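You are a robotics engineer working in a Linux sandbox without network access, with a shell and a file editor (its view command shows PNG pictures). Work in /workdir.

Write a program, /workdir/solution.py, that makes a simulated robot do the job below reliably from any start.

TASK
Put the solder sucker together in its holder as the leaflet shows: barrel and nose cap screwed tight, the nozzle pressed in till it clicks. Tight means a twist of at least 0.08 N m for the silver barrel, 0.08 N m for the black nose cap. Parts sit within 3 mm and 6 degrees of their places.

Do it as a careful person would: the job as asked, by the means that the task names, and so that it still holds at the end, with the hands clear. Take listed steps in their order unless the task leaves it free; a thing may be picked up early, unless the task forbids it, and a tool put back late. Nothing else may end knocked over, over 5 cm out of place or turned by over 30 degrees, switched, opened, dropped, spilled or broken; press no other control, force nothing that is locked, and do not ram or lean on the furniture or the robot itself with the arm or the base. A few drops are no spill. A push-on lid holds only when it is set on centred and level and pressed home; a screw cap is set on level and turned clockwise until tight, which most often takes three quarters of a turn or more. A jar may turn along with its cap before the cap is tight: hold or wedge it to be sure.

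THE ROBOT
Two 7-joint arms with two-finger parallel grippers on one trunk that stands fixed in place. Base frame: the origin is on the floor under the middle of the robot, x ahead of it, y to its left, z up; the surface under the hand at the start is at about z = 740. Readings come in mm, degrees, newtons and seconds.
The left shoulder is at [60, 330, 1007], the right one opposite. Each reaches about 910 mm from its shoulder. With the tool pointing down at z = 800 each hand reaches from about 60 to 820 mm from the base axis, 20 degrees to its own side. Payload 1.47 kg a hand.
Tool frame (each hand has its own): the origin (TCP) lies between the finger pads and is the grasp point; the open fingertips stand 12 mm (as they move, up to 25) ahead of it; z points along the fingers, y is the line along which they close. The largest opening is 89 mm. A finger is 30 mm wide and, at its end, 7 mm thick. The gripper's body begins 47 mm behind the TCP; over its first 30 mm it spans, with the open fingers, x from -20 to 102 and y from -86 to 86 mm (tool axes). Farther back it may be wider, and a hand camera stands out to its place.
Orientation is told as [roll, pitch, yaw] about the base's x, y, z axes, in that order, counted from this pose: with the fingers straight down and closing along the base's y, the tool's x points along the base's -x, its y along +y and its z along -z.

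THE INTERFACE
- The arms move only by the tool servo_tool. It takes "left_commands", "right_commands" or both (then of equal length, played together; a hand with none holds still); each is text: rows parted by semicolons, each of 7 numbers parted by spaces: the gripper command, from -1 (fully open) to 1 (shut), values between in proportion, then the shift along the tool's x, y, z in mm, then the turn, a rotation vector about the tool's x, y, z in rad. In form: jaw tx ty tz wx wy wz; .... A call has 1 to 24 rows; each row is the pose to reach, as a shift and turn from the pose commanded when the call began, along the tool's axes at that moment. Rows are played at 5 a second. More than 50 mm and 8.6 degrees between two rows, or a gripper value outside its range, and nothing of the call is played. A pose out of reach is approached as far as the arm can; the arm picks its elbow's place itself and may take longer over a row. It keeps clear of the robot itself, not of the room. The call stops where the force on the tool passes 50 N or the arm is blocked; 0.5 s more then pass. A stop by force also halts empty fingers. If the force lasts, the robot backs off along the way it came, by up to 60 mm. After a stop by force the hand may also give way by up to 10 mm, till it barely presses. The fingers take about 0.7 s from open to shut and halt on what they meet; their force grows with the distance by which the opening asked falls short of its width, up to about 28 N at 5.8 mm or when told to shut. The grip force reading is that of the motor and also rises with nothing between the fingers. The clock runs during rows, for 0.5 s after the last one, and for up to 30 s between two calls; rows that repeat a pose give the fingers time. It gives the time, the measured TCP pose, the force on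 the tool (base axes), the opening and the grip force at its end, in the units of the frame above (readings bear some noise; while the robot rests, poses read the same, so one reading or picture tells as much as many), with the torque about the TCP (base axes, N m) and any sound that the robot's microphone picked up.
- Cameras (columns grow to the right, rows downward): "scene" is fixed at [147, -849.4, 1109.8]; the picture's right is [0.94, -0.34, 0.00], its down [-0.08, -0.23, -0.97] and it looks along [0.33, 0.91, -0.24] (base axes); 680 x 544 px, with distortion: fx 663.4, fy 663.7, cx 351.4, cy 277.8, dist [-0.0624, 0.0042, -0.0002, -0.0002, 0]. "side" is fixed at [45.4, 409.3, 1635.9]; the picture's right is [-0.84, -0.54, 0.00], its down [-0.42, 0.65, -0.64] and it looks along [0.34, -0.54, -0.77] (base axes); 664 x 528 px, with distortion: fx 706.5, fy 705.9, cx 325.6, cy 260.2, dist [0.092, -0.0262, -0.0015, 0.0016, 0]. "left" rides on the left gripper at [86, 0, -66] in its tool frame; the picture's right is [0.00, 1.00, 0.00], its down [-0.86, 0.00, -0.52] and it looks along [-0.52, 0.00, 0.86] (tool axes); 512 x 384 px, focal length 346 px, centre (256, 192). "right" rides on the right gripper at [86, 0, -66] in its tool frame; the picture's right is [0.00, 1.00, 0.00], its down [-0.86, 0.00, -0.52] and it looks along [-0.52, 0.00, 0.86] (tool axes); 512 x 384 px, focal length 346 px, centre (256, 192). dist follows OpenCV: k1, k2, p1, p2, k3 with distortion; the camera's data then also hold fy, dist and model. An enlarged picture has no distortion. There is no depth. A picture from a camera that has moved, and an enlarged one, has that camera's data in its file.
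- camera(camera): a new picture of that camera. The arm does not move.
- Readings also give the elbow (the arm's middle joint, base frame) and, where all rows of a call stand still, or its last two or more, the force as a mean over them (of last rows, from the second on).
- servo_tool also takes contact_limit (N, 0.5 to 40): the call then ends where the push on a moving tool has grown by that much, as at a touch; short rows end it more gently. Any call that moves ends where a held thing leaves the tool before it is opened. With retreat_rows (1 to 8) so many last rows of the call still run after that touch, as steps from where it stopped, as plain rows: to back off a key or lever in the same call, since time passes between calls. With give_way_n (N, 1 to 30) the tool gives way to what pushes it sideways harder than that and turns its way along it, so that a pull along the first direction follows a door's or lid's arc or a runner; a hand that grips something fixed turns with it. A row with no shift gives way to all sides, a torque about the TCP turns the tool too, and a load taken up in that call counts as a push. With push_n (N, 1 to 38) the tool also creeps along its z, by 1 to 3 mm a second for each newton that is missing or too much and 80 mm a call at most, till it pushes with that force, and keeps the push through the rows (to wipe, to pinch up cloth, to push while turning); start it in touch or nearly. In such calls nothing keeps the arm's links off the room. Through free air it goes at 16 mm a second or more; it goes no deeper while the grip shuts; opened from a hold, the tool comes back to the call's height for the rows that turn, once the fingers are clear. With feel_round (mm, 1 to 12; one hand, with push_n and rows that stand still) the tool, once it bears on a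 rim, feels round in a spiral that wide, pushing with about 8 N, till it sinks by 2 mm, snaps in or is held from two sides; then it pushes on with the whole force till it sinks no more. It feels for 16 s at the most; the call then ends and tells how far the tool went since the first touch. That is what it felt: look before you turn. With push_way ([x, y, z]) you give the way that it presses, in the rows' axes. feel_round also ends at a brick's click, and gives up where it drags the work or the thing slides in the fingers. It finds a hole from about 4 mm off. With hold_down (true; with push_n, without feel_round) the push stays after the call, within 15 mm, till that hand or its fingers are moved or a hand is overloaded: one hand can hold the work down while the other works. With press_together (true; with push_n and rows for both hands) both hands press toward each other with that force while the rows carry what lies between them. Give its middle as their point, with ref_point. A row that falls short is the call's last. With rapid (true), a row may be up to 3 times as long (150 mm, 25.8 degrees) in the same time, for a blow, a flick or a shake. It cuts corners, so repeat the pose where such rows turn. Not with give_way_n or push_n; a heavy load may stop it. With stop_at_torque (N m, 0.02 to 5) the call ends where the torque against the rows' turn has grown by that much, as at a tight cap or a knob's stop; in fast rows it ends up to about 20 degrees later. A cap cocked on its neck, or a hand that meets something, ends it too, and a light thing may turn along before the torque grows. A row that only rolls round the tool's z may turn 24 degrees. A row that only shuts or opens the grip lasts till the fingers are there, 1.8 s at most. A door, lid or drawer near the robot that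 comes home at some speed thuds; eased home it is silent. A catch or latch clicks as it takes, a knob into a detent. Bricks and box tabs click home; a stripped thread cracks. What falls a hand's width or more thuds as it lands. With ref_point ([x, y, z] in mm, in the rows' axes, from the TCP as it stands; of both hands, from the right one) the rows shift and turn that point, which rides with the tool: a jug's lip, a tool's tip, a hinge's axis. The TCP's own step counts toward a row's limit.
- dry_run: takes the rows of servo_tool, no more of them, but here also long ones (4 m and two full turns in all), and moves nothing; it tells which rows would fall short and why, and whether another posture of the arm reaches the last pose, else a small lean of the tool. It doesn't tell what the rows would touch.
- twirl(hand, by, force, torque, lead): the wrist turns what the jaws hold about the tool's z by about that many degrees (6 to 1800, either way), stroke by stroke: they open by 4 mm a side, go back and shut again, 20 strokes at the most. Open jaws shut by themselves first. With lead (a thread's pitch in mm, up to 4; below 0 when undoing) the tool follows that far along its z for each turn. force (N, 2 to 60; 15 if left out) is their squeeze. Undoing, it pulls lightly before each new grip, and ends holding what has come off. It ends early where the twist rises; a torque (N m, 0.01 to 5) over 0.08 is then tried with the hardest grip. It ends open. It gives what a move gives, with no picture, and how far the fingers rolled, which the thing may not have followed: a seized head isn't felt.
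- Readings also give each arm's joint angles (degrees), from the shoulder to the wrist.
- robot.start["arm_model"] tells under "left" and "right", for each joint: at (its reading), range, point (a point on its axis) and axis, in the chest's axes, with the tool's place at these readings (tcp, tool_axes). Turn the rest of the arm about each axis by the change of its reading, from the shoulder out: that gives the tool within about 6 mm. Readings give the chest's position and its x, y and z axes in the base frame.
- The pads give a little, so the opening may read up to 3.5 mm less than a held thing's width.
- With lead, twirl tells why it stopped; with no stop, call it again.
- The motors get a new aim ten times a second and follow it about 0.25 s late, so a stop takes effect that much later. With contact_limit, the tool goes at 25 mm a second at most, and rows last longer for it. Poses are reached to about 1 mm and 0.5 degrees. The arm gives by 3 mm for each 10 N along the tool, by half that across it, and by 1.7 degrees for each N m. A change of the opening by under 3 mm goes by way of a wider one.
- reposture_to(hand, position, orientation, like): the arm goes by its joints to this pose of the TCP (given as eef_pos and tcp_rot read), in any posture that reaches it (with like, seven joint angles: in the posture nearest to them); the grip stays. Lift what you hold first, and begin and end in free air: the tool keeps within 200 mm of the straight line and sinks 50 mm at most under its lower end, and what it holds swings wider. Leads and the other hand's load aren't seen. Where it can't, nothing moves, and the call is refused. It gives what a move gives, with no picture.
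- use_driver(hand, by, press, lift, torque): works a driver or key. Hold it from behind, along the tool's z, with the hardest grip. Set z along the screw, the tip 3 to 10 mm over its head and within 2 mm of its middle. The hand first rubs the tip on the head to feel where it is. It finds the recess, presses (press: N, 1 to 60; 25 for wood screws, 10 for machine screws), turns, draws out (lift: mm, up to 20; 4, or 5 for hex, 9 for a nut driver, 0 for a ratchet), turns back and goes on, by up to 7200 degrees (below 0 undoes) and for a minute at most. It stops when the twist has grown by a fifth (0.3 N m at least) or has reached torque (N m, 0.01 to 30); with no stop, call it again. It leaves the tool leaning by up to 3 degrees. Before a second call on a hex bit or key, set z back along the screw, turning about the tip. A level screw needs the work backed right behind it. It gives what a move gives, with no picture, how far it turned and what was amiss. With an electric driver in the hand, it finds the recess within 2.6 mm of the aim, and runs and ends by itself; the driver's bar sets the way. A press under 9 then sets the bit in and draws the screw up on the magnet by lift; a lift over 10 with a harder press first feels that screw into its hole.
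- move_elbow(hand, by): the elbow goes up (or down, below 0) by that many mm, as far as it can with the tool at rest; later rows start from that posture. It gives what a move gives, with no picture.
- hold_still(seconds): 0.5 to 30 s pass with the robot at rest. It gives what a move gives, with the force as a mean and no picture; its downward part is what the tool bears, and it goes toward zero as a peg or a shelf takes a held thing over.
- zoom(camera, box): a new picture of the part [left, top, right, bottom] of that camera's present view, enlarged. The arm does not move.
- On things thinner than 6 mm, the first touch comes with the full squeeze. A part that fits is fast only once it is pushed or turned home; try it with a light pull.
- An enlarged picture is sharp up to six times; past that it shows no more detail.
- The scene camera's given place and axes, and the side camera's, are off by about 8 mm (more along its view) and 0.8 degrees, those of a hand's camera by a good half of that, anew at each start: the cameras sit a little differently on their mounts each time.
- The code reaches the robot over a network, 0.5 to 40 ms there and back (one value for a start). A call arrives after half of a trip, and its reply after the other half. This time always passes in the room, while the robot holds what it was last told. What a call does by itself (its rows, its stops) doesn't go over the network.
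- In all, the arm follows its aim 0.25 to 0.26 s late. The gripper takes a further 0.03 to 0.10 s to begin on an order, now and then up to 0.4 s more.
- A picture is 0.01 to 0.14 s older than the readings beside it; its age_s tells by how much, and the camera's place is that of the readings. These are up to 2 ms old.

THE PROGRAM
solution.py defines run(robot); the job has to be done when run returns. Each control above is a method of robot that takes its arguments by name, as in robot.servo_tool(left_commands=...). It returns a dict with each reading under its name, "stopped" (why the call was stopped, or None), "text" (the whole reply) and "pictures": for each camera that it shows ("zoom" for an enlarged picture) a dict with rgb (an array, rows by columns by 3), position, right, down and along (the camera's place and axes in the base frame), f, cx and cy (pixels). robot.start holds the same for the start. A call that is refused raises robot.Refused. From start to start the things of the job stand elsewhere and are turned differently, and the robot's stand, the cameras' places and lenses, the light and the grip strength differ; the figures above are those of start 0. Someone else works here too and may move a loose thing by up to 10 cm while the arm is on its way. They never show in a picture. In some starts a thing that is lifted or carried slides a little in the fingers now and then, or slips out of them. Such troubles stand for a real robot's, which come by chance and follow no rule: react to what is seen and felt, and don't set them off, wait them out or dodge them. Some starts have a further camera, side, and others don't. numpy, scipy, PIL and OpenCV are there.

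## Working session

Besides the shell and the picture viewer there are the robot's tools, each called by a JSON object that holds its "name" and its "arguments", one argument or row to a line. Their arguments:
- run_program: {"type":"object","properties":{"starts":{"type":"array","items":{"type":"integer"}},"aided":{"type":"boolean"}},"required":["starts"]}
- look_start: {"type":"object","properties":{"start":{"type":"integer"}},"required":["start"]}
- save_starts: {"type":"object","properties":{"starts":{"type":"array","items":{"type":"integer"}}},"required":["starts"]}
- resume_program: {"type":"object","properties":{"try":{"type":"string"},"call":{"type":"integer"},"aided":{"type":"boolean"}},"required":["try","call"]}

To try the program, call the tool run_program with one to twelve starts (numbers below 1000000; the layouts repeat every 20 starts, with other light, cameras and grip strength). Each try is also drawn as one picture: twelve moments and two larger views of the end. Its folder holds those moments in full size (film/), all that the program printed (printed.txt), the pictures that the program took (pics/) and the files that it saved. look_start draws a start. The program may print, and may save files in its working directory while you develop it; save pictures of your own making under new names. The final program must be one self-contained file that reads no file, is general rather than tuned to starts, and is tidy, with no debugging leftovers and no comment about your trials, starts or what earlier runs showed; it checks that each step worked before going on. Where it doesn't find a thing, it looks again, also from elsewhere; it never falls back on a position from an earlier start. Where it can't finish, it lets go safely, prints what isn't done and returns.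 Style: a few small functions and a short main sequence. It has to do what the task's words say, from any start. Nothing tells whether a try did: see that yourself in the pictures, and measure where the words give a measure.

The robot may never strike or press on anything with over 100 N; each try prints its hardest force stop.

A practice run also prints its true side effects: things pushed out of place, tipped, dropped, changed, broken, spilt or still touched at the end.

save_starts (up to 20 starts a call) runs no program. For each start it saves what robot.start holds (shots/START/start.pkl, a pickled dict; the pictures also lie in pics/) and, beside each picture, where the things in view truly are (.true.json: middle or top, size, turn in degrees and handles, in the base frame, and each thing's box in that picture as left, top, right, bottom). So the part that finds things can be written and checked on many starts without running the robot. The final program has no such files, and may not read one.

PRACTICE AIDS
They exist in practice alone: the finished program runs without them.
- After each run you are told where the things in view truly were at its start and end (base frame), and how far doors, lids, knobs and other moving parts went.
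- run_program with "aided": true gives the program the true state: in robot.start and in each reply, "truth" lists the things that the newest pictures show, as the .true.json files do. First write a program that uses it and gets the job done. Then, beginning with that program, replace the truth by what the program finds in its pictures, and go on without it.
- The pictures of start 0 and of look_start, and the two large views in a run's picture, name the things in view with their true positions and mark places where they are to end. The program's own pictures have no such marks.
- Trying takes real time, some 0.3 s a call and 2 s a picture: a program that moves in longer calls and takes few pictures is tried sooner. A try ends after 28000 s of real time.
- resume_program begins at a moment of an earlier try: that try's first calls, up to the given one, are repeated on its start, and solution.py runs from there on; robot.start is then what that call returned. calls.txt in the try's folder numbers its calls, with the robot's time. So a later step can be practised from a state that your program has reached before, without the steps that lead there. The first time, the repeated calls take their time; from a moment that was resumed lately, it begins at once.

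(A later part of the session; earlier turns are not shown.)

```bash
cd /workdir && cat dev/sol.py
```

```text
"""Puts the solder sucker together in its holder.

Things are found by fitting their outlines to the hand cameras' pictures. One hand carries each part;
the other looks on from the side, so that part and opening are measured together before they are joined.
Lengths are in mm; a pose is a 4 x 4 matrix; a part's origin is the middle of its foot, with z up its axis.
"""
from collections import namedtuple

import cv2
import numpy as np
from scipy.optimize import least_squares
from scipy.spatial.transform import Rotation

UP = np.array([0., 0., 1.])
TABLE, BLOCK = 740., 766.
AREA = (200, 740, -300, 300)
TOOL_DOWN = np.diag([-1., 1., -1.])
TIP = 26.
CAM_AT, CAM_DIP = np.array([86., 0., -66.]), 58.88
_C, _S = np.cos(np.radians(CAM_DIP)), np.sin(np.radians(CAM_DIP))
CAM_AXES = np.array([[0, 1, 0], [-_S, 0, -_C], [-_C, 0, _S]])
SCREWED, THREAD, TORQUE = ('barrel', 'cap'), 3., .15
RANDOM = np.random.default_rng(0)

# An upright prism with rounded corners: also a cylinder (hx = hy = 0), a cone (r_top) or a mere rim (z0 = z1).
Solid = namedtuple('Solid', 'z0 z1 r hx hy x y r_top', defaults=(0, 0, 0, 0, None))
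# rests: heights at which its foot may stand. cue: the channel in which it stands out, by how much, from and to which
# height. width, depth: what the fingers take hold of. seat: its foot's height in the finished sucker.
Kind = namedtuple('Kind', 'solids height rests cue width depth seat', defaults=(None,) * 5)
HOLDER = Kind([Solid(0, 40, 1, 18.2, 20.5), Solid(0, 3.5, .5, 11.2, 43), Solid(40, 40, .5, 8.7, 11),
               Solid(5, 5, 4.4, y=34.2), Solid(5, 5, 4.4, y=-34.2)], 40, [TABLE])
PARTS = {
    'handle': Kind([Solid(0, 42.5, 3, 4.8, 7.4), Solid(43, 79.6, 10.4), Solid(79.6, 87.7, 7.8), Solid(87.7, 87.7, 3.4),
                    Solid(58.6, 67.4, .5, 1.2, 3.1, -11.4)], 88, [TABLE + 5], ('yellow', -.4, 45, 85), 21, 27, 0),
    'piston': Kind([Solid(1.2, 60.2, 2.4), Solid(60.2, 74.7, 7.45), Solid(68, 68, 7.5)],
                   76, [TABLE + 5], ('yellow', .25, 60, 76), 15.2, 13, 28),
    'barrel': Kind([Solid(0, 75, 9.65), Solid(75, 75, 8.4)], 75, [TABLE, BLOCK], None, 19, 26, 80),
    'spring': Kind([Solid(.5, 39.3, 6.5)], 40, [TABLE, BLOCK], ('wiry', .4, 0, 40), 13.7, 12, 104),
    'filter': Kind([Solid(0, 10, 7.25)], 10, [BLOCK, TABLE], ('yellow', .25, 0, 10), 14.9, 5.5, 144),
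    'cap': Kind([Solid(0, 15.8, 12.15), Solid(15.8, 15.8, 3.6)], 16, [BLOCK, TABLE], ('light', -.4, 0, 16), 24.3, 11, 147),
    'nozzle': Kind([Solid(0, 6, 2.6), Solid(6, 14.5, 5.9), Solid(14.5, 18.4, 5.9, r_top=3), Solid(18.4, 27.6, 3, r_top=2),
                    Solid(27.6, 27.6, 1)], 28, [BLOCK - 6], ('light', .2, 15, 22), 12, 19, 157),
}
BLOCK_TOP = ([Solid(0, BLOCK - 1, 5000)], np.eye(4))


class Trouble(Exception):
    """A step did not work."""


# ---------------------------------------------------------------- geometry

def spin(vec):
    return Rotation.from_rotvec(vec).as_matrix()


def turn_of(rot):
    return Rotation.from_matrix(rot).as_rotvec()


def frame(pos=(0, 0, 0), rot=np.eye(3)):
    pose = np.eye(4)
    pose[:3, :3], pose[:3, 3] = rot, pos
    return pose


def carry(pose, points):
    return points @ pose[:3, :3].T + pose[:3, 3]


def raised(pose, by):
    return frame(UP * by) @ pose


def attitude(yaw, pitch=0., roll=0.):
    return Rotation.from_euler('xyz', [roll, pitch, yaw], degrees=True).as_matrix() @ TOOL_DOWN


def tipped(way, to):
    """The least rotation that takes one direction to another."""
    axis = np.cross(way, to)
    return spin(axis / (np.linalg.norm(axis) + 1e-12) * np.arctan2(np.linalg.norm(axis), way @ to))


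def yaw_of(pose):
    return np.degrees(np.arctan2(pose[1, 0], pose[0, 0]))


def sunk(pose):
    """Whether a part that stands so has its foot in a hole of the block."""
    return bool(TABLE + 2 < pose[2, 3] < BLOCK - 2)


def gripper(gap):
    """The gripper's solids in the tool's frame."""
    pair = [(-15, TIP, 14, 2.5, gap / 2 + 3.5), (-30, 17, 8, 3, gap / 2 + 10), (-50, -20, 18, 14, gap / 3 + 39)]
    return [Solid(z0, z1, 1, hx, hy, 0, y * side) for z0, z1, hx, hy, y in pair for side in (1, -1)] + [
        Solid(-80, -44, 10, 18, 42), Solid(-220, -80, 44), Solid(-120, -78, 1, 15, 15, -44),
        Solid(-100, -62, 1, 20, 24, 92), Solid(-140, -85, 1, 25, 8, 60)]


def gap_to(solids, pose, points):
    """How far the points lie outside the solids."""
    x, y, z = np.moveaxis((points - pose[:3, 3]) @ pose[:3, :3], -1, 0)
    gap = np.full(x.shape, np.inf)
    for s in solids:
        if s.z1 > s.z0:
            r = s.r if s.r_top is None else np.interp(z, (s.z0, s.z1), (s.r, s.r_top))
            aside = np.hypot(np.maximum(abs(x - s.x) - s.hx, 0), np.maximum(abs(y - s.y) - s.hy, 0)) - r
            gap = np.minimum(gap, np.maximum(aside, np.maximum(s.z0 - z, z - s.z1)))
    return gap


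def ring(solid, angles, z, r):
    c, s = np.cos(angles), np.sin(angles)
    return np.c_[solid.x + np.sign(c) * solid.hx + r * c, solid.y + np.sign(s) * solid.hy + r * s, np.full(len(c), z)]


def circle(r, z=0., count=36):
    return ring(Solid(0, 0, 0), np.arange(count) * 2 * np.pi / count, z, r)


def outline(solids, pose, eye, spacing, blockers=()):
    """Points on those edges of the solids that show from the eye, and the edges' directions, in their own frame."""
    x, y, _ = (eye - pose[:3, 3]) @ pose[:3, :3]
    angles = np.arctan2(y, x) + np.linspace(-np.pi / 2, 1.5 * np.pi, 73)
    points, ways = [], []
    for s in solids:
        low, high = ring(s, angles, s.z0, s.r), ring(s, angles, s.z1, s.r_top or s.r)
        for line in [high] if s.z0 == s.z1 else [high, low, np.array([low[0], high[0]]), np.array([low[36], high[36]])]:
            steps = np.diff(line, axis=0)
            run = np.r_[0, np.cumsum(np.linalg.norm(steps, axis=1))]
            count = int(run[-1] / spacing) + 1
            at = (np.arange(count) + .5) * run[-1] / count
            k = np.searchsorted(run, at) - 1
            ways.append(steps[k] / np.diff(run)[k, None])
            points.append(line[k] + ways[-1] * (at - run[k])[:, None])
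    points, ways = np.vstack(points), np.vstack(ways)
    world = carry(pose, points)
    sight = (eye - world) / np.linalg.norm(eye - world, axis=1, keepdims=True)
    rays = world[:, None] + sight[:, None] * np.r_[np.arange(.8, 6), np.arange(7, 30, 2), np.arange(30, 90, 5)][:, None]
    seen = gap_to(solids, pose, rays).min(1) > -.25
    for other, place in blockers:
        seen &= gap_to(other, place, rays).min(1) > .1
    return points[seen], ways[seen]


# ---------------------------------------------------------------- pictures

class View:
    """A hand camera's picture and where it was taken from."""

    def __init__(self, pic, hand):
        self.rgb, self.f, self.centre = pic['rgb'], pic['f'], np.array([pic['cx'], pic['cy']]) - .5
        self.tool = frame(hand.pos, np.array([pic['right'], pic['down'], pic['along']]).T @ CAM_AXES)
        self.hand, self.fields = hand.name, {}
        self.set_mount(hand.mount)

    def set_mount(self, mount):
        self.pos = carry(self.tool, CAM_AT + mount[:3])
        lens = np.array([[self.f, 0, self.centre[0]], [0, self.f, self.centre[1]], [0, 0, 1]])
        lens = lens @ spin(mount[3:]) @ CAM_AXES @ self.tool[:3, :3].T
        self.matrix = np.c_[lens, -lens @ self.pos]

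    def project(self, points):
        p = carry(self.matrix, points)
        return p[..., :2] / np.maximum(p[..., 2:], 1)

    def shows(self, pixels):
        return ((pixels > 2) & (pixels < np.array(self.rgb.shape[1::-1]) - 3)).all(-1)

    def channel(self, name, scale=1., way=None):
        """The picture's 'colour', how 'yellow' or 'light' it is, or how 'wiry': all round, or along a way (degrees)."""
        rgb = self.rgb.astype(np.float32)
        if name == 'colour':
            return np.sqrt(rgb + 4)
        if name == 'wiry':
            grey = cv2.GaussianBlur(np.sqrt(rgb.mean(2) + 4), (0, 0), max(.15 * scale, .6))
            v, u = np.mgrid[-20:21, -20:21] if scale < 8 else np.mgrid[-50:51, -50:51]
            span = np.hypot(u, v) < 1.8 * scale
            if way is not None:
                span = (np.hypot(u, v) < 2.1 * scale) & (abs(u * np.sin(np.radians(way)) - v * np.cos(np.radians(way))) < .7)
            closed, opened = (cv2.morphologyEx(grey, op, np.uint8(span)) for op in (cv2.MORPH_CLOSE, cv2.MORPH_OPEN))
            return np.sqrt(np.maximum(closed - opened, 0) + .1)
        blue = np.log(rgb[..., 2] + 10)
        return blue if name == 'light' else np.log(rgb[..., 1] + 10) - blue

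    def sample(self, name, points):
        """A channel's values at a table of points."""
        return cv2.remap(self.channel(name), self.project(np.array(points)).astype(np.float32), None, cv2.INTER_LINEAR)

    def spots(self, name):
        """How much each spot of a part's size stands out from what is round it."""
        if name not in self.fields:
            scale = .9 * self.f / (self.pos[2] - TABLE)
            image = self.channel(name, scale)
            self.fields[name] = cv2.GaussianBlur(image, (0, 0), 2 * scale) - cv2.GaussianBlur(image, (0, 0), 14 * scale)
        return self.fields[name]

    def edges(self, name, scale, blur, way):
        """Each pixel's edge direction, as a doubled angle, scaled by how much that edge stands out."""
        blur = 1.3 ** max(round(np.log(blur * scale) / np.log(1.3)), 0)
        if (name, blur, way) not in self.fields:
            soft = cv2.GaussianBlur(self.channel(name, scale, way), (0, 0), blur)
            xx = xy = yy = 0
            for layer in cv2.split(soft):
                gx, gy = cv2.Sobel(layer, -1, 1, 0), cv2.Sobel(layer, -1, 0, 1)
                xx, xy, yy = xx + gx * gx, xy + gx * gy, yy + gy * gy
            power = xx + yy
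            usual = .45 * power + 2 * cv2.GaussianBlur(power, (0, 0), 2.5 * blur) + 6 * np.median(power[::4, ::4])
            self.fields[name, blur, way] = np.dstack([yy - xx, -2 * xy]) / (usual[..., None] + 1e-6)
        return self.fields[name, blur, way]

    def match(self, kind, probes, pose, trials, blur):
        """The picture's summed agreement with the probes for each trial near the pose, and the probes' weight."""
        points, ways = probes
        if not len(points):
            return np.zeros(len(trials)), 0
        pixels = self.project(carry(pose, points))
        du, dv = (self.project(carry(pose, points + ways * .1)) - pixels).T
        scale = self.f / np.linalg.norm(pose[:3, 3] - self.pos)
        weight = np.minimum(np.hypot(du, dv) * 15 / scale, 1) * self.shows(pixels)
        angle = 2 * np.arctan2(dv, du)
        rows = (self.matrix @ trials).transpose(1, 0, 2).astype(np.float32)
        u, v, w = rows @ np.c_[points, np.ones(len(points))].T.astype(np.float32)
        name, way = 'colour', None
        if kind is PARTS['spring']:
            du, dv = np.diff(self.project(carry(pose, np.outer([0, 1], UP))), axis=0)[0]
            name, way = 'wiry', round(np.degrees(np.arctan2(dv, du)) / 5) * 5 if np.hypot(du, dv) > max(.65 * scale, 3) else None
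        field = self.edges(name, scale, blur, way)
        found = cv2.remap(field, u / w, v / w, cv2.INTER_LINEAR)
        wanted = (np.c_[np.cos(angle), np.sin(angle)] * weight[:, None]).astype(np.float32)
        return found.reshape(len(trials), -1) @ wanted.ravel(), weight.sum()


def refine(kind, pose, views, spread, blockers=(), pivot=0.):
    """How well (0 to about 0.5) the best pose near the given one fits the views, and that pose.

    spread: how far it may shift along (mm) and turn about (degrees) its own axes, at the pivot's height.
    """
    spread = np.r_[spread[:3], np.radians(spread[3:])]

    def poses(samples):
        moved = np.tile(np.eye(4), (len(samples), 1, 1))
        moved[:, :3, :3] = spin(samples[:, 3:] * spread[3:])
        moved[:, :3, 3] = samples[:, :3] * spread[:3] + (UP - moved[:, :3, 2]) * pivot
        return pose @ moved

    mean, cover = np.zeros(6), np.eye(6)
    for blur, count, rounds in ((.8, 3000, 2), (.45, 800, 4), (.2, 400, 6)):
        near = poses(mean[None])[0]
        probes = [outline(kind.solids, near, view.pos, 1., blockers) for view in views]
        for _ in range(rounds):
            samples = np.vstack([mean, RANDOM.multivariate_normal(mean, cover, count)])
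            trials = poses(samples)
            sums, weights = zip(*(view.match(kind, p, near, trials, blur) for view, p in zip(views, probes)))
            scores = sum(sums) / (sum(weights) + 20)
            best = samples[np.argsort(.002 * (samples ** 2).sum(1) - scores)[:30]]
            mean, cover = best[:10].mean(0), np.cov(best.T) * 1.3 + cover * .02
    return scores[0], poses(mean[None])[0]


def scan(kind, view, rest, xs, ys):
    """A view's vote for the thing being at each place of a grid, and whether it sees that place."""
    places = np.stack(np.meshgrid(xs, ys, [0.], indexing='ij'), -1)
    name, need, low, high = kind.cue or (None, 1, 0, kind.height)
    axis = view.project(places + carry(rest, np.outer(np.linspace(low, high, 5), UP))).astype(np.float32)
    seen = view.shows(axis).all(-1)
    cue, score = seen * 1., np.zeros(seen.shape)
    if name:
        along = [cv2.remap(view.spots(name), axis[:, :, k], None, cv2.INTER_LINEAR) for k in range(5)]
        cue *= np.clip(np.mean(along, 0) / need, 0, 1)
    for tile in (np.s_[i:i + 40, j:j + 40] for i in range(0, len(xs), 40) for j in range(0, len(ys), 40)):
        likely = cue[tile] > .25
        if likely.any():
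            shifts = places[tile][likely][:, 0]
            pose, trials = frame(shifts.mean(0)) @ rest, np.tile(rest, (len(shifts), 1, 1))
            trials[:, :3, 3] += shifts
            probes = outline(kind.solids, pose, view.pos, 3., [BLOCK_TOP] * sunk(rest))
            sums, weight = view.match(kind, probes, pose, trials, .7)
            score[tile][likely] = sums / (weight + 5)
    return score * cue, seen


def search(kind, views, rests, slack=3., count=4):
    """The likeliest poses, each with its score, of a thing that rests in one of the given ways anywhere."""
    xs, ys = np.arange(*AREA[:2], 1.5), np.arange(*AREA[2:], 1.5)
    votes, voters = np.zeros((2, len(rests), len(xs), len(ys)), np.float32)
    for view in views:
        for k, rest in enumerate(rests):
            score, seen = scan(kind, view, rest, xs, ys)
            wide = cv2.dilate(score, np.ones((2 * int(slack / 1.5) + 1,) * 2))
            votes[k] += np.sqrt(np.maximum(.9 * wide + .1 * score, 0)) * seen
            voters[k] += seen
        view.fields.clear()
    scores, found = (votes / (voters + .3)) ** 2, []
    for _ in range(count):
        k, i, j = np.unravel_index(scores.argmax(), scores.shape)
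        found.append((scores[k, i, j], frame((xs[i], ys[j], 0)) @ rests[k]))
        scores[k, np.hypot(xs[:, None] - xs[i], ys - ys[j]) < 15 + slack] = 0
    return found


def bore_of_nozzle(view, near):
    """The pixel of the dark bore in the nozzle's white tip, or None."""
    grey = cv2.GaussianBlur(view.rgb.min(2).astype(np.float32), (0, 0), 1.2)
< truncated lines 308-557 >
...s = []
        for hand in self.hands:
            hand.park('work')
        for dip in (88, 62):
            for hand in self.hands:
                hand.move(camera_pose([440 + shift, self.middle + hand.side * 130, 1200], 0, dip))
            views += [hand.panorama() for hand in self.hands]
        for hand in self.hands:
            hand.park('work')
        return views

    def calibrate(self):
        """Calibrates both cameras on the nozzle and gives an overview."""
        waiting = list(self.hands)
        for shift in (0, -50, 50, 0):
            views = self.overview(shift)
            for _, pose in search(PARTS['nozzle'], views, upright(PARTS['nozzle']), 8, 4):
                tip = carry(pose, UP * PARTS['nozzle'].height)
                while waiting and tip is not None:
                    tip = calibrate(waiting[0], tip)
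                    waiting[0].park('work')
                    waiting = waiting[tip is not None:]
                if not waiting:
                    for view in views:
                        view.set_mount(getattr(self, view.hand).mount)
                    return views
        raise Trouble('the nozzle was not found')

    def note(self, views):
        """Notes the likeliest places of the parts that are still loose, taking the plainest finds first."""
        finds = [(score, name, pose) for name, kind in PARTS.items() if name not in self.done
                 for score, pose in search(kind, views, upright(kind))]
        self.loose, taken, doubtful = {name: [] for name in PARTS if name not in self.done}, [], []
        for _, name, pose in sorted(finds, key=lambda find: -find[0]):
            if np.linalg.norm((pose - self.holder)[:2, 3]) < 30:
                continue
            if self.loose[name] or any(np.linalg.norm((pose - other)[:2, 3]) < 18 for other in taken):
                doubtful.append((name, pose))
            else:
                self.loose[name].append(pose)
                taken.append(pose)
        for name, pose in doubtful:
            self.loose[name].append(pose)

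    def built(self):
        """What has been put together so far."""
        solids = [s._replace(z0=s.z0 + PARTS[name].seat, z1=s.z1 + PARTS[name].seat)
                  for name in self.done if name not in ('spring', 'filter') for s in PARTS[name].solids]
        return Kind(solids, max([32.3] + [s.z1 for s in solids]))

    def things(self, but=None):
        """Solids and poses of all that stands on the bench."""
        return [(HOLDER.solids, self.holder), (self.built().solids, self.stack)] + [
            (PARTS[name].solids, poses[0]) for name, poses in self.loose.items() if name != but and poses]

    def clear_height(self):
        return max(self.stack[2, 3] + self.built().height, TABLE + 95) + 25


def upright(kind):
    return [frame(UP * z) for z in kind.rests]


def find_holder(bench, views):
    hand = bench.right
    for _, pose in search(HOLDER, views, [frame(UP * TABLE, spin(UP * np.radians(yaw))) for yaw in (0,)]):
        top, near = carry(pose, UP * 25), []
        for yaw in (0, -80, -160):
            hand.move(frame(top + UP * 120, attitude(yaw)))
            near.append(hand.look(top, 50))
        score, pose = refine(HOLDER, pose, near, (2, 2, .5, 0, 0, 3))
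        if score > .2:
            bench.holder, bench.stack = pose, raised(pose, 7.7)
            return
    raise Trouble('the holder was not found')


def plan_grasp(bench, hand, name, pose):
    """The tool's pose for taking an upright part that leaves the most room to its neighbours."""
    kind = PARTS[name]
    angles = np.arange(16) * np.pi / 8 + .01
    others = np.vstack([carry(place, ring(s, angles, z, s.r)) for solids, place in bench.things(name)
                        for s in solids for z in np.arange(s.z1, s.z0 - 1, -5)])
    lean = tipped(UP, pose[:3, 2])
    choices = []
    yaws = yaw_of(pose) * hand.side + np.array([0, 12, 24, 180]) if name == 'handle' else np.arange(-60, 106, 15)
    for yaw in yaws[yaws > hand.least_yaw(pose[:3, 3])] * hand.side:
        for pitch in (0, -8, 8, -16, 16, -24, 24, -32):
            rot = lean @ attitude(yaw, pitch)
            low = max(kind.height - kind.depth, BLOCK + 2 + 15 * np.sin(np.radians(abs(pitch))) - pose[2, 3])
            grasp = frame(carry(pose, UP * low) - TIP * rot[:, 2], rot)
            room = gap_to(gripper(kind.width + 12), grasp, others).min()
            choices.append((min(room, 6) + min(room, 15) / 2 - abs(pitch) / 4 - abs(yaw - yaws[0] * hand.side * (name == 'handle')) / 60, grasp))
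    return max(choices, key=lambda c: c[0])[1]


def inspect(bench, hand, name, pose):
    """Measures a loose part from close by; gives its pose, or None if it isn't there."""
    kind, views = PARTS[name], []
    middle, grasp = carry(pose, UP * kind.height * .6), plan_grasp(bench, hand, name, pose)
    yaw = np.degrees(hand.split(grasp)[0])
    for turn in (60 * hand.side * (1 if yaw * hand.side < 45 else -1), 0):
        goal = frame([*middle[:2], bench.clear_height() + TIP], attitude(yaw + turn))
        hand.move(goal)
        views.append(hand.look(middle, kind.height * .3 + 22))
    lean = 2 if name == 'piston' else .5 * sunk(pose)
    blockers = bench.things(name) + [BLOCK_TOP] * sunk(pose)
    score, pose = refine(kind, pose, views, (3, 3, .3, lean, lean, 0), blockers, kind.height)
    if name == 'handle' and score > .22:
        pose = face_button(pose, views)
        score, pose = (0, None) if pose is None else refine(kind, pose, views, (1, 1, .3, .5, .5, 4), blockers, kind.height)
    return pose if score > .27 else None


def pick(bench, name):
    """Takes a part and lifts it over all the others."""
    kind = PARTS[name]
    for pose in bench.loose[name]:
        hand = bench.choose(pose[:3, 3])
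        pose = inspect(bench, hand, name, pose)
        if pose is not None:
            break
    else:
        raise Trouble(f'the {name} was not found')
    grasp = plan_grasp(bench, hand, name, pose)
    hand.grip(kind.width + 12)
    hand.move(raised(grasp, max(hand.pos[2] - grasp[2, 3], 0)))
    hand.move(raised(grasp, kind.depth + 8), contact_limit=5)
    hand.settle(raised(grasp, kind.depth + 8), 1.5)
    hand.move(grasp, contact_limit=5)
    hand.settle(grasp)
    hand.grip(kind.width - 3)
    gap = hand.grip(0)
    if not hand.holds(kind):
        raise Trouble(f'the fingers closed to {gap} mm on the {name}')
    if name != 'handle':
        pose = frame(pose[:3, 3], tipped(-grasp[:3, 2], pose[:3, 2]) @ grasp[:3, :3] @ TOOL_DOWN)
    hand.held, hand.taken_from = np.linalg.inv(hand.pose) @ pose, pose
    hand.move(frame(pose[:3, 2] * 28) @ hand.pose, step=8)
    hand.move(raised(hand.pose, bench.clear_height() - hand.load[2, 3]))


def aligned(hand, target, keyed):
    """The tool's pose that brings the held part to the target; unless it is keyed, with the least turn."""
    if not keyed:
        target = frame(target[:3, 3], tipped(hand.load[:3, 2], target[:3, 2]) @ hand.load[:3, :3])
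    return target @ np.linalg.inv(hand.held)


def measure(bench, name):
    """Measures the held part and what it is to go into, with both cameras."""
    hand, kind, built = bench.worker, PARTS[name], bench.built()
    of_part, of_stack, dip = [], [], 20 if built.height < 120 else 6
    for camera, stand in ((hand, None), (bench.watcher, (dip + 6, 20)), (bench.watcher, (dip, 0))):
        if stand:
            bench.watch(carry(bench.stack, UP * (built.height + 10)), *stand)
        of_part.append(camera.look(carry(hand.load, UP * kind.height / 2), kind.height * .5 + 14))
        of_stack += [camera.look(carry(bench.stack, UP * (built.height - 35)), 50)] if bench.done else []
    tilt, roll = kind.height / 60, 7 * (name == 'handle')
    as_taken, as_slid = (refine(kind, hand.load, of_part, spread, [hand.body], kind.height - kind.depth / 2)
                         for spread in ((1.5, 1, 1.5, tilt, tilt, roll), (3, 1, 4, tilt, 6, 2 * roll)))
    score, part = as_slid if as_slid[0] > as_taken[0] + .02 else as_taken
    if score < .12 or not hand.holds(kind):
        raise Trouble(f'the {name} is not in the fingers')
    hand.held = np.linalg.inv(hand.pose) @ part
    if bench.done:
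        blockers = [hand.body, (kind.solids, part), (HOLDER.solids, bench.holder)]
        _, bench.stack = refine(built, bench.stack, of_stack, (.7, .7, 1, .8, .8, 1), blockers, 40)


def lower(hand, axis, mouth, deepest, snaps=False):
    """Feels the held part down an axis, through a mouth at that height; tells whether it went in (and snapped)."""
    firm = 16 if snaps else 6
    for aim in [np.zeros(2), *circle(.7, 0, 3)[:, :2]]:
        force = np.zeros(3)
        for step in range(60):
            *aside, height = (np.linalg.inv(axis) @ hand.load)[:3, 3]
            miss, inside, blocked = aim - aside, height < mouth - 2.2, force[2] > firm
            print('dbg', np.round(aside, 1), round(height - mouth, 1), force.round(1))
            if hand.read('finger_gap') < 1:
                raise Trouble('the part has slipped out of the fingers')
            if 'heard: snap' in hand.state['text'] if snaps else inside and (blocked or height < deepest + .6):
                return True
            if blocked or height < deepest:
                break
            if inside or height > mouth + 3:
                down = min(np.clip(abs(height - mouth) / 2, 2, 4), height - deepest + .3)
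            else:
                down = 0 if height > mouth + .5 and np.linalg.norm(miss) > .45 and step % 4 else 1.5
            force = hand.nudge(axis[:3, :3] @ np.r_[.7 * miss + .1 * force[:2], -down]) @ axis[:3, :3]
        hand.nudge(axis[:3, 2] * (force[2] / 3 + mouth + 2.5 - height))
    return False


def insert(bench, name):
    """Carries the held part to the holder, sets it in and lets go."""
    hand, kind, keyed, mouth = bench.worker, PARTS[name], name == 'handle', bench.built().height
    pitch = np.degrees(np.arcsin(hand.load[:3, 2] @ hand.pose[:3, 0]))
    hand.move(frame([*bench.stack[:2, 3], hand.pos[2]], attitude(0, pitch)))
    for _ in range(5):
        hand.move(aligned(hand, bench.stack @ frame(UP * (mouth + 16)), keyed))
        measure(bench, name)
        hand.move(aligned(hand, bench.stack @ frame(UP * (mouth + 8)), keyed))
        fingertips = carry(np.linalg.inv(hand.held), UP * TIP)[2]
        deepest = max(kind.seat - (5 if name == 'nozzle' else 1), mouth + 1 - fingertips)
        if lower(hand, bench.stack, mouth, deepest, name == 'nozzle'):
            return hand.release(kind)
        hand.move(raised(hand.pose, 10))
    raise Trouble(f'the {name} does not go in')


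def screw(bench, name):
    """Takes a new hold on the sucker's axis and turns the part till it is tight."""
    hand, kind = bench.worker, PARTS[name]
    bench.watcher.park('watch')
    rot = tipped(UP, bench.stack[:3, 2]) @ attitude(0)
    hold = frame(carry(bench.stack, UP * (kind.seat + THREAD + kind.height - kind.depth + TIP)), rot)
    hand.grip(kind.width + 10)
    hand.move(raised(hold, 40))
    hand.move(hold, contact_limit=5)
    hand.settle(hold, .4)
    for _ in range(3):
        hand.call(hand.robot.twirl, hand=hand.name, by=1260, force=20, torque=TORQUE, lead=1)
        if 'rose to the torque' in hand.state['text']:
            return hand.release(kind)
    hand.release(kind)
    raise Trouble(f'the {name} does not get tight')


def in_barrel(bench, name):
    """Looks straight down the barrel for the spring's bright top coil or the filter's yellow."""
    hand, mouth, top = bench.worker, bench.built().height, PARTS[name].seat + PARTS[name].height
    hand.move(camera_pose(carry(bench.stack, UP * (mouth + 160)), 90 * hand.side, 90))
    view = hand.look(carry(bench.stack, UP * mouth), 25)
    _, axis = refine(Kind([Solid(mouth, mouth, r) for r in (8.4, 9.6)], mouth), bench.stack, [view], (2, 2, 0, 0, 0, 0))
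    inside, rim = (view.sample('light' if name == 'spring' else 'yellow', [carry(axis, circle(r, z)) for r in radii])
                   for z, radii in ((top, np.arange(4, 7.2, .3)), (mouth, np.arange(8, 10, .3))))
    print('dbg', np.median(inside.max(0)) - np.median(rim.max(0)), np.median(inside[:7].min(0)) - np.median(rim), '\n')
    if name == 'spring':
        return np.median(inside.max(0)) > np.median(rim.max(0)) - .5
    return np.median(inside[:7].min(0)) > np.median(rim) + .3


def above_seat(bench, name):
    """Looks how far the part stands above its seat in the sucker; infinite if it isn't there."""
    if name in ('spring', 'filter'):
        return 0 if in_barrel(bench, name) else np.inf
    hand, kind = bench.worker, PARTS[name]
    place = bench.stack @ frame(UP * kind.seat)
    top = carry(place, UP * kind.height)
    hand.move(frame(top + UP * 60, attitude(0)))
    bench.watch(top, 26)
    views = [camera.look(top - UP * 15, 35) for camera in bench.hands]
    score, pose = refine(kind, place, views, (.7, .7, 2, 1, 1, 2), [hand.body] + bench.things(name), kind.height)
    return (pose - place)[2, 3] if score > .27 else np.inf


def put_back(bench, name):
    """Stands a part that is still held where it was taken from, and opens the fingers."""
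    hand, kind, place = bench.worker, PARTS[name], bench.worker.taken_from
    bench.watcher.park('watch')
    if hand.held is not None and hand.holds(kind):
        mouth = BLOCK - place[2, 3] if sunk(place) else 5
        hand.move(raised(hand.pose, max(bench.clear_height() - hand.load[2, 3], 0)))
        hand.move(aligned(hand, raised(place, hand.load[2, 3] - place[2, 3]), True))
        hand.move(aligned(hand, raised(place, mouth + 8), True), contact_limit=5)
        lower(hand, place, mouth, -1)
    if hand.jaw > .9:
        hand.release(kind)


def put_in(bench, name):
    """Gets a part into its place; after a mishap it looks over the bench anew and tries again."""
    for attempt in range(5):
        try:
            if not attempt or above_seat(bench, name) > 10:
                pick(bench, name)
                insert(bench, name)
            if name in SCREWED:
                screw(bench, name)
            if above_seat(bench, name) > 2:
                raise Trouble(f'the {name} does not sit in its place')
            bench.done.append(name)
            del bench.loose[name]
            return
        except Trouble as trouble:
            print(f'Trying again: {trouble}')
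            put_back(bench, name)
            bench.note(bench.overview())
            bench.choose(bench.holder[:3, 3])
    raise Trouble(f'the {name} could not be put in')


def run(robot):
    bench = Bench(robot)
    try:
        views = bench.calibrate()
        find_holder(bench, views)
        bench.note(views)
        for name in PARTS:
            put_in(bench, name)
    except Trouble as trouble:
        print(f'Not put in: {", ".join(name for name in PARTS if name not in bench.done)}; {trouble}')
    for hand in bench.hands:
        hand.park(hand.role)
```

```bash
cd /workdir && cat dev/hooks.py dev/wrap.py && ls dev runs
```

```text
import sys,os,time,pickle,traceback,re
import numpy as np,cv2
import sol
from sol import *
np.set_printoptions(precision=2,suppress=True,linewidth=220)
F=None; N=[0]; CALLS=[0]; FITS=[]
def pr(*a):
    print(*a,file=F,flush=True)
def overlay(v,solids,pose,blockers=()):
    im=v.rgb.copy()
    for u in v.project(carry(pose,outline(solids,pose,v.pos,1.5,blockers)[0])):
        if abs(u).max()<5000: cv2.circle(im,tuple(np.rint(u*16).astype(int).tolist()),12,(255,0,0),-1,cv2.LINE_AA,4)
    return im
def kname(kind):
    return next((n for n,k in list(PARTS.items())+[('holder',HOLDER)] if k is kind),'stack')
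def fp(p): return f'{p[:3,3]} rot{np.degrees(turn_of(p[:3,:3])).round(1)}'
def save(im,tag):
    os.makedirs('d',exist_ok=True); N[0]+=1; cv2.imwrite(f'd/{N[0]:03d}_{tag}.jpg',im[...,::-1]); return N[0]
_ref=sol.refine; LAST={}
def flush():
    if LAST:
        kind,pose,views,spread,blockers,pivot,s,p=LAST['x']; LAST.clear()
        ids=[save(overlay(v,kind.solids,p,blockers),kname(kind)) for v in views if v.rgb.shape[1]<1000]
        d=np.linalg.inv(pose)@p
        pr(f'  fit {kname(kind)} {s:.2f} foot {p[:3,3]} axis {np.degrees(p[:2,2])} yaw {yaw_of(p):.1f} | moved {d[:3,3]} top {carry(d,UP*kind.height)-UP*kind.height} pics {ids}')
        for v in views: v.fields.clear()
        if ids: FITS.append(dict(name=kname(kind),kind=kind,pose=pose,views=views,spread=spread,blockers=blockers,pivot=pivot,score=s,result=p,ids=ids))
def ref(kind,pose,views,spread,blockers=(),pivot=0.):
    s,p=_ref(kind,pose,views,spread,blockers,pivot)
    if LAST and (LAST['x'][2] is not views or LAST['x'][0] is not kind): flush()
    if not LAST or s>LAST['x'][6]+(.02 if spread[0]==3 and spread[2]==4 else 0): LAST['x']=(kind,pose,views,spread,blockers,pivot,s,p)
    return s,p
sol.refine=ref
_se=sol.search
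def se(kind,views,*a,**k):
    flush(); r=_se(kind,views,*a,**k); pr('  search',kname(kind),[(round(float(s),2),*p[:3,3].round().astype(int).tolist()) for s,p in r]); return r
sol.search=se
_cal=sol.calibrate
def cal(h,tip):
    r=_cal(h,tip); pr('  calib',h.name,tip,r,h.mount[:3]); return r
sol.calibrate=cal
def lp(*a):
    flush()
    if a[0]=='dbg': print(*a[1:],end='; ',file=F); return
    pr('>>',*a)
    if not str(a[0]).startswith(('insert','t:','dbg')) and len(str(a[0]))<200: print(*a)
sol.print=lp
_note=sol.Bench.note; OV=[0]
def note(b,views):
    _note(b,views); OV[0]+=1; pickle.dump((views,b.holder,list(b.done)),open(f'ov{OV[0]}.pkl','wb'))
    pr('  loose',{n:p[0][:3,3].round().astype(int).tolist() for n,p in b.loose.items() if p})
sol.Bench.note=note
_pick=sol.pick
def pick(b,name):
    if os.path.exists('/workdir/dev/NEG') and name in('spring','filter'):
        b.choose(b.holder[:3,3]); pr('  NEG',name); r=sol.above_seat(b,name); flush(); pr('  NEG result',r); b.watcher.park('watch')
    _pick(b,name)
sol.pick=pick
class Spy:
    def __init__(s,r): s.r=r; s.start=r.start; s.Refused=r.Refused; s.f=open('c.txt','w')
    def __getattr__(s,n):
        def f(**k):
            flush(); CALLS[0]+=1
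            o=getattr(s.r,n)(**k)
            if n in('zoom','camera'): return o
            h=k.get('hand') or ('left' if 'left_commands' in k else 'right')
            rows=k.get(h+'_commands','').split(';')
            lines=[l for l in o['text'].split('\n') if not re.match(r'(t:|left.|right.|chest|picture)',l)]
            msg=f"#{CALLS[0]} t{o.get('t')} {n} {h} n{len(rows)} { {a:b for a,b in k.items() if 'comm' not in a and a not in('hand','like')} } -> {o.get(h+'_eef_pos')} {o.get(h+'_tcp_rot')} F{o.get(h+'_contact_force')} T{o.get(h+'_wrist_torque')} gap {o.get(h+'_finger_gap')} {o.get(h+'_grasp_force')} {' '.join(lines)[:400]}"
            print(msg,o.get(h+'_joint angles'),file=s.f,flush=True)
            if o['stopped'] or n not in('servo_tool','reposture_to') or re.search('sound|heard|click|thud|reach|crack',o['text']): pr(msg)
            return o
        return f
def run(robot,main=None):
    global F
    F=open('o.txt','w'); t=time.time()
    try: (main or sol.run)(Spy(robot))
    except Exception as e:
        flush(); pr(traceback.format_exc()); print('EXC',repr(e))
    flush(); pr('real',round(time.time()-t),'calls',CALLS[0],'rss',__import__('resource').getrusage(0).ru_maxrss//1000)
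    for f in FITS:
        for v in f['views']: v.fields={}
    pickle.dump(FITS,open('fits.pkl','wb'))
import sys; sys.path.insert(0,'/workdir/dev')
from hooks import run
dev:
NEG
__pycache__
ba1.py
ba2.py
chk.py
core.py
f.py
hold.py
hooks.py
ik.py
ik2.py
ik3.py
lib.py
m.py
mont.py
prof.py
prof2.py
scene_a.jpg
scene_b.jpg
sol.py
sol_v1.py
sol_v2.py
sol_v3.py
sol_v4.py
t1.py
t10.py
t11.py
t12.py
t13.py
t2.py
t3.py
t4.py
t5.py
t6.py
t7.py
t8.py
t9.py
truth.py
tune.py
v.jpg
v.png
v2.jpg
v2.png
vis.py
wrap.py

runs:
002_start7
003_start9
004_start4
005_start4
006_start20
006_start21
006_start25
006_start29
006_start30
006_start31
006_start32
006_start35
006_start36
006_start37
006_start38
006_start39
007_start36
008_start11
009_start0
010_start4
011_start4
012_start4
013_start4
014_start0
014_start11
014_start5
014_start8
015_start0
015_start1
015_start10
015_start11
015_start12
015_start13
015_start14
015_start2
015_start3
015_start6
016_start1
017_start1
018_start42
018_start46
018_start47
018_start50
018_start52
018_start55
018_start56
018_start57
019_start42
019_start46
019_start47
019_start50
019_start52
019_start55
019_start56
019_start57
020_start61
020_start63
020_start64
020_start68
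020_start73
020_start75
020_start77
020_start78
021_start80
021_start82
021_start83
021_start85
021_start86
021_start87
021_start89
021_start91
022_start103
022_start107
022_start110
022_start111
022_start112
022_start114
022_start116
022_start119
```

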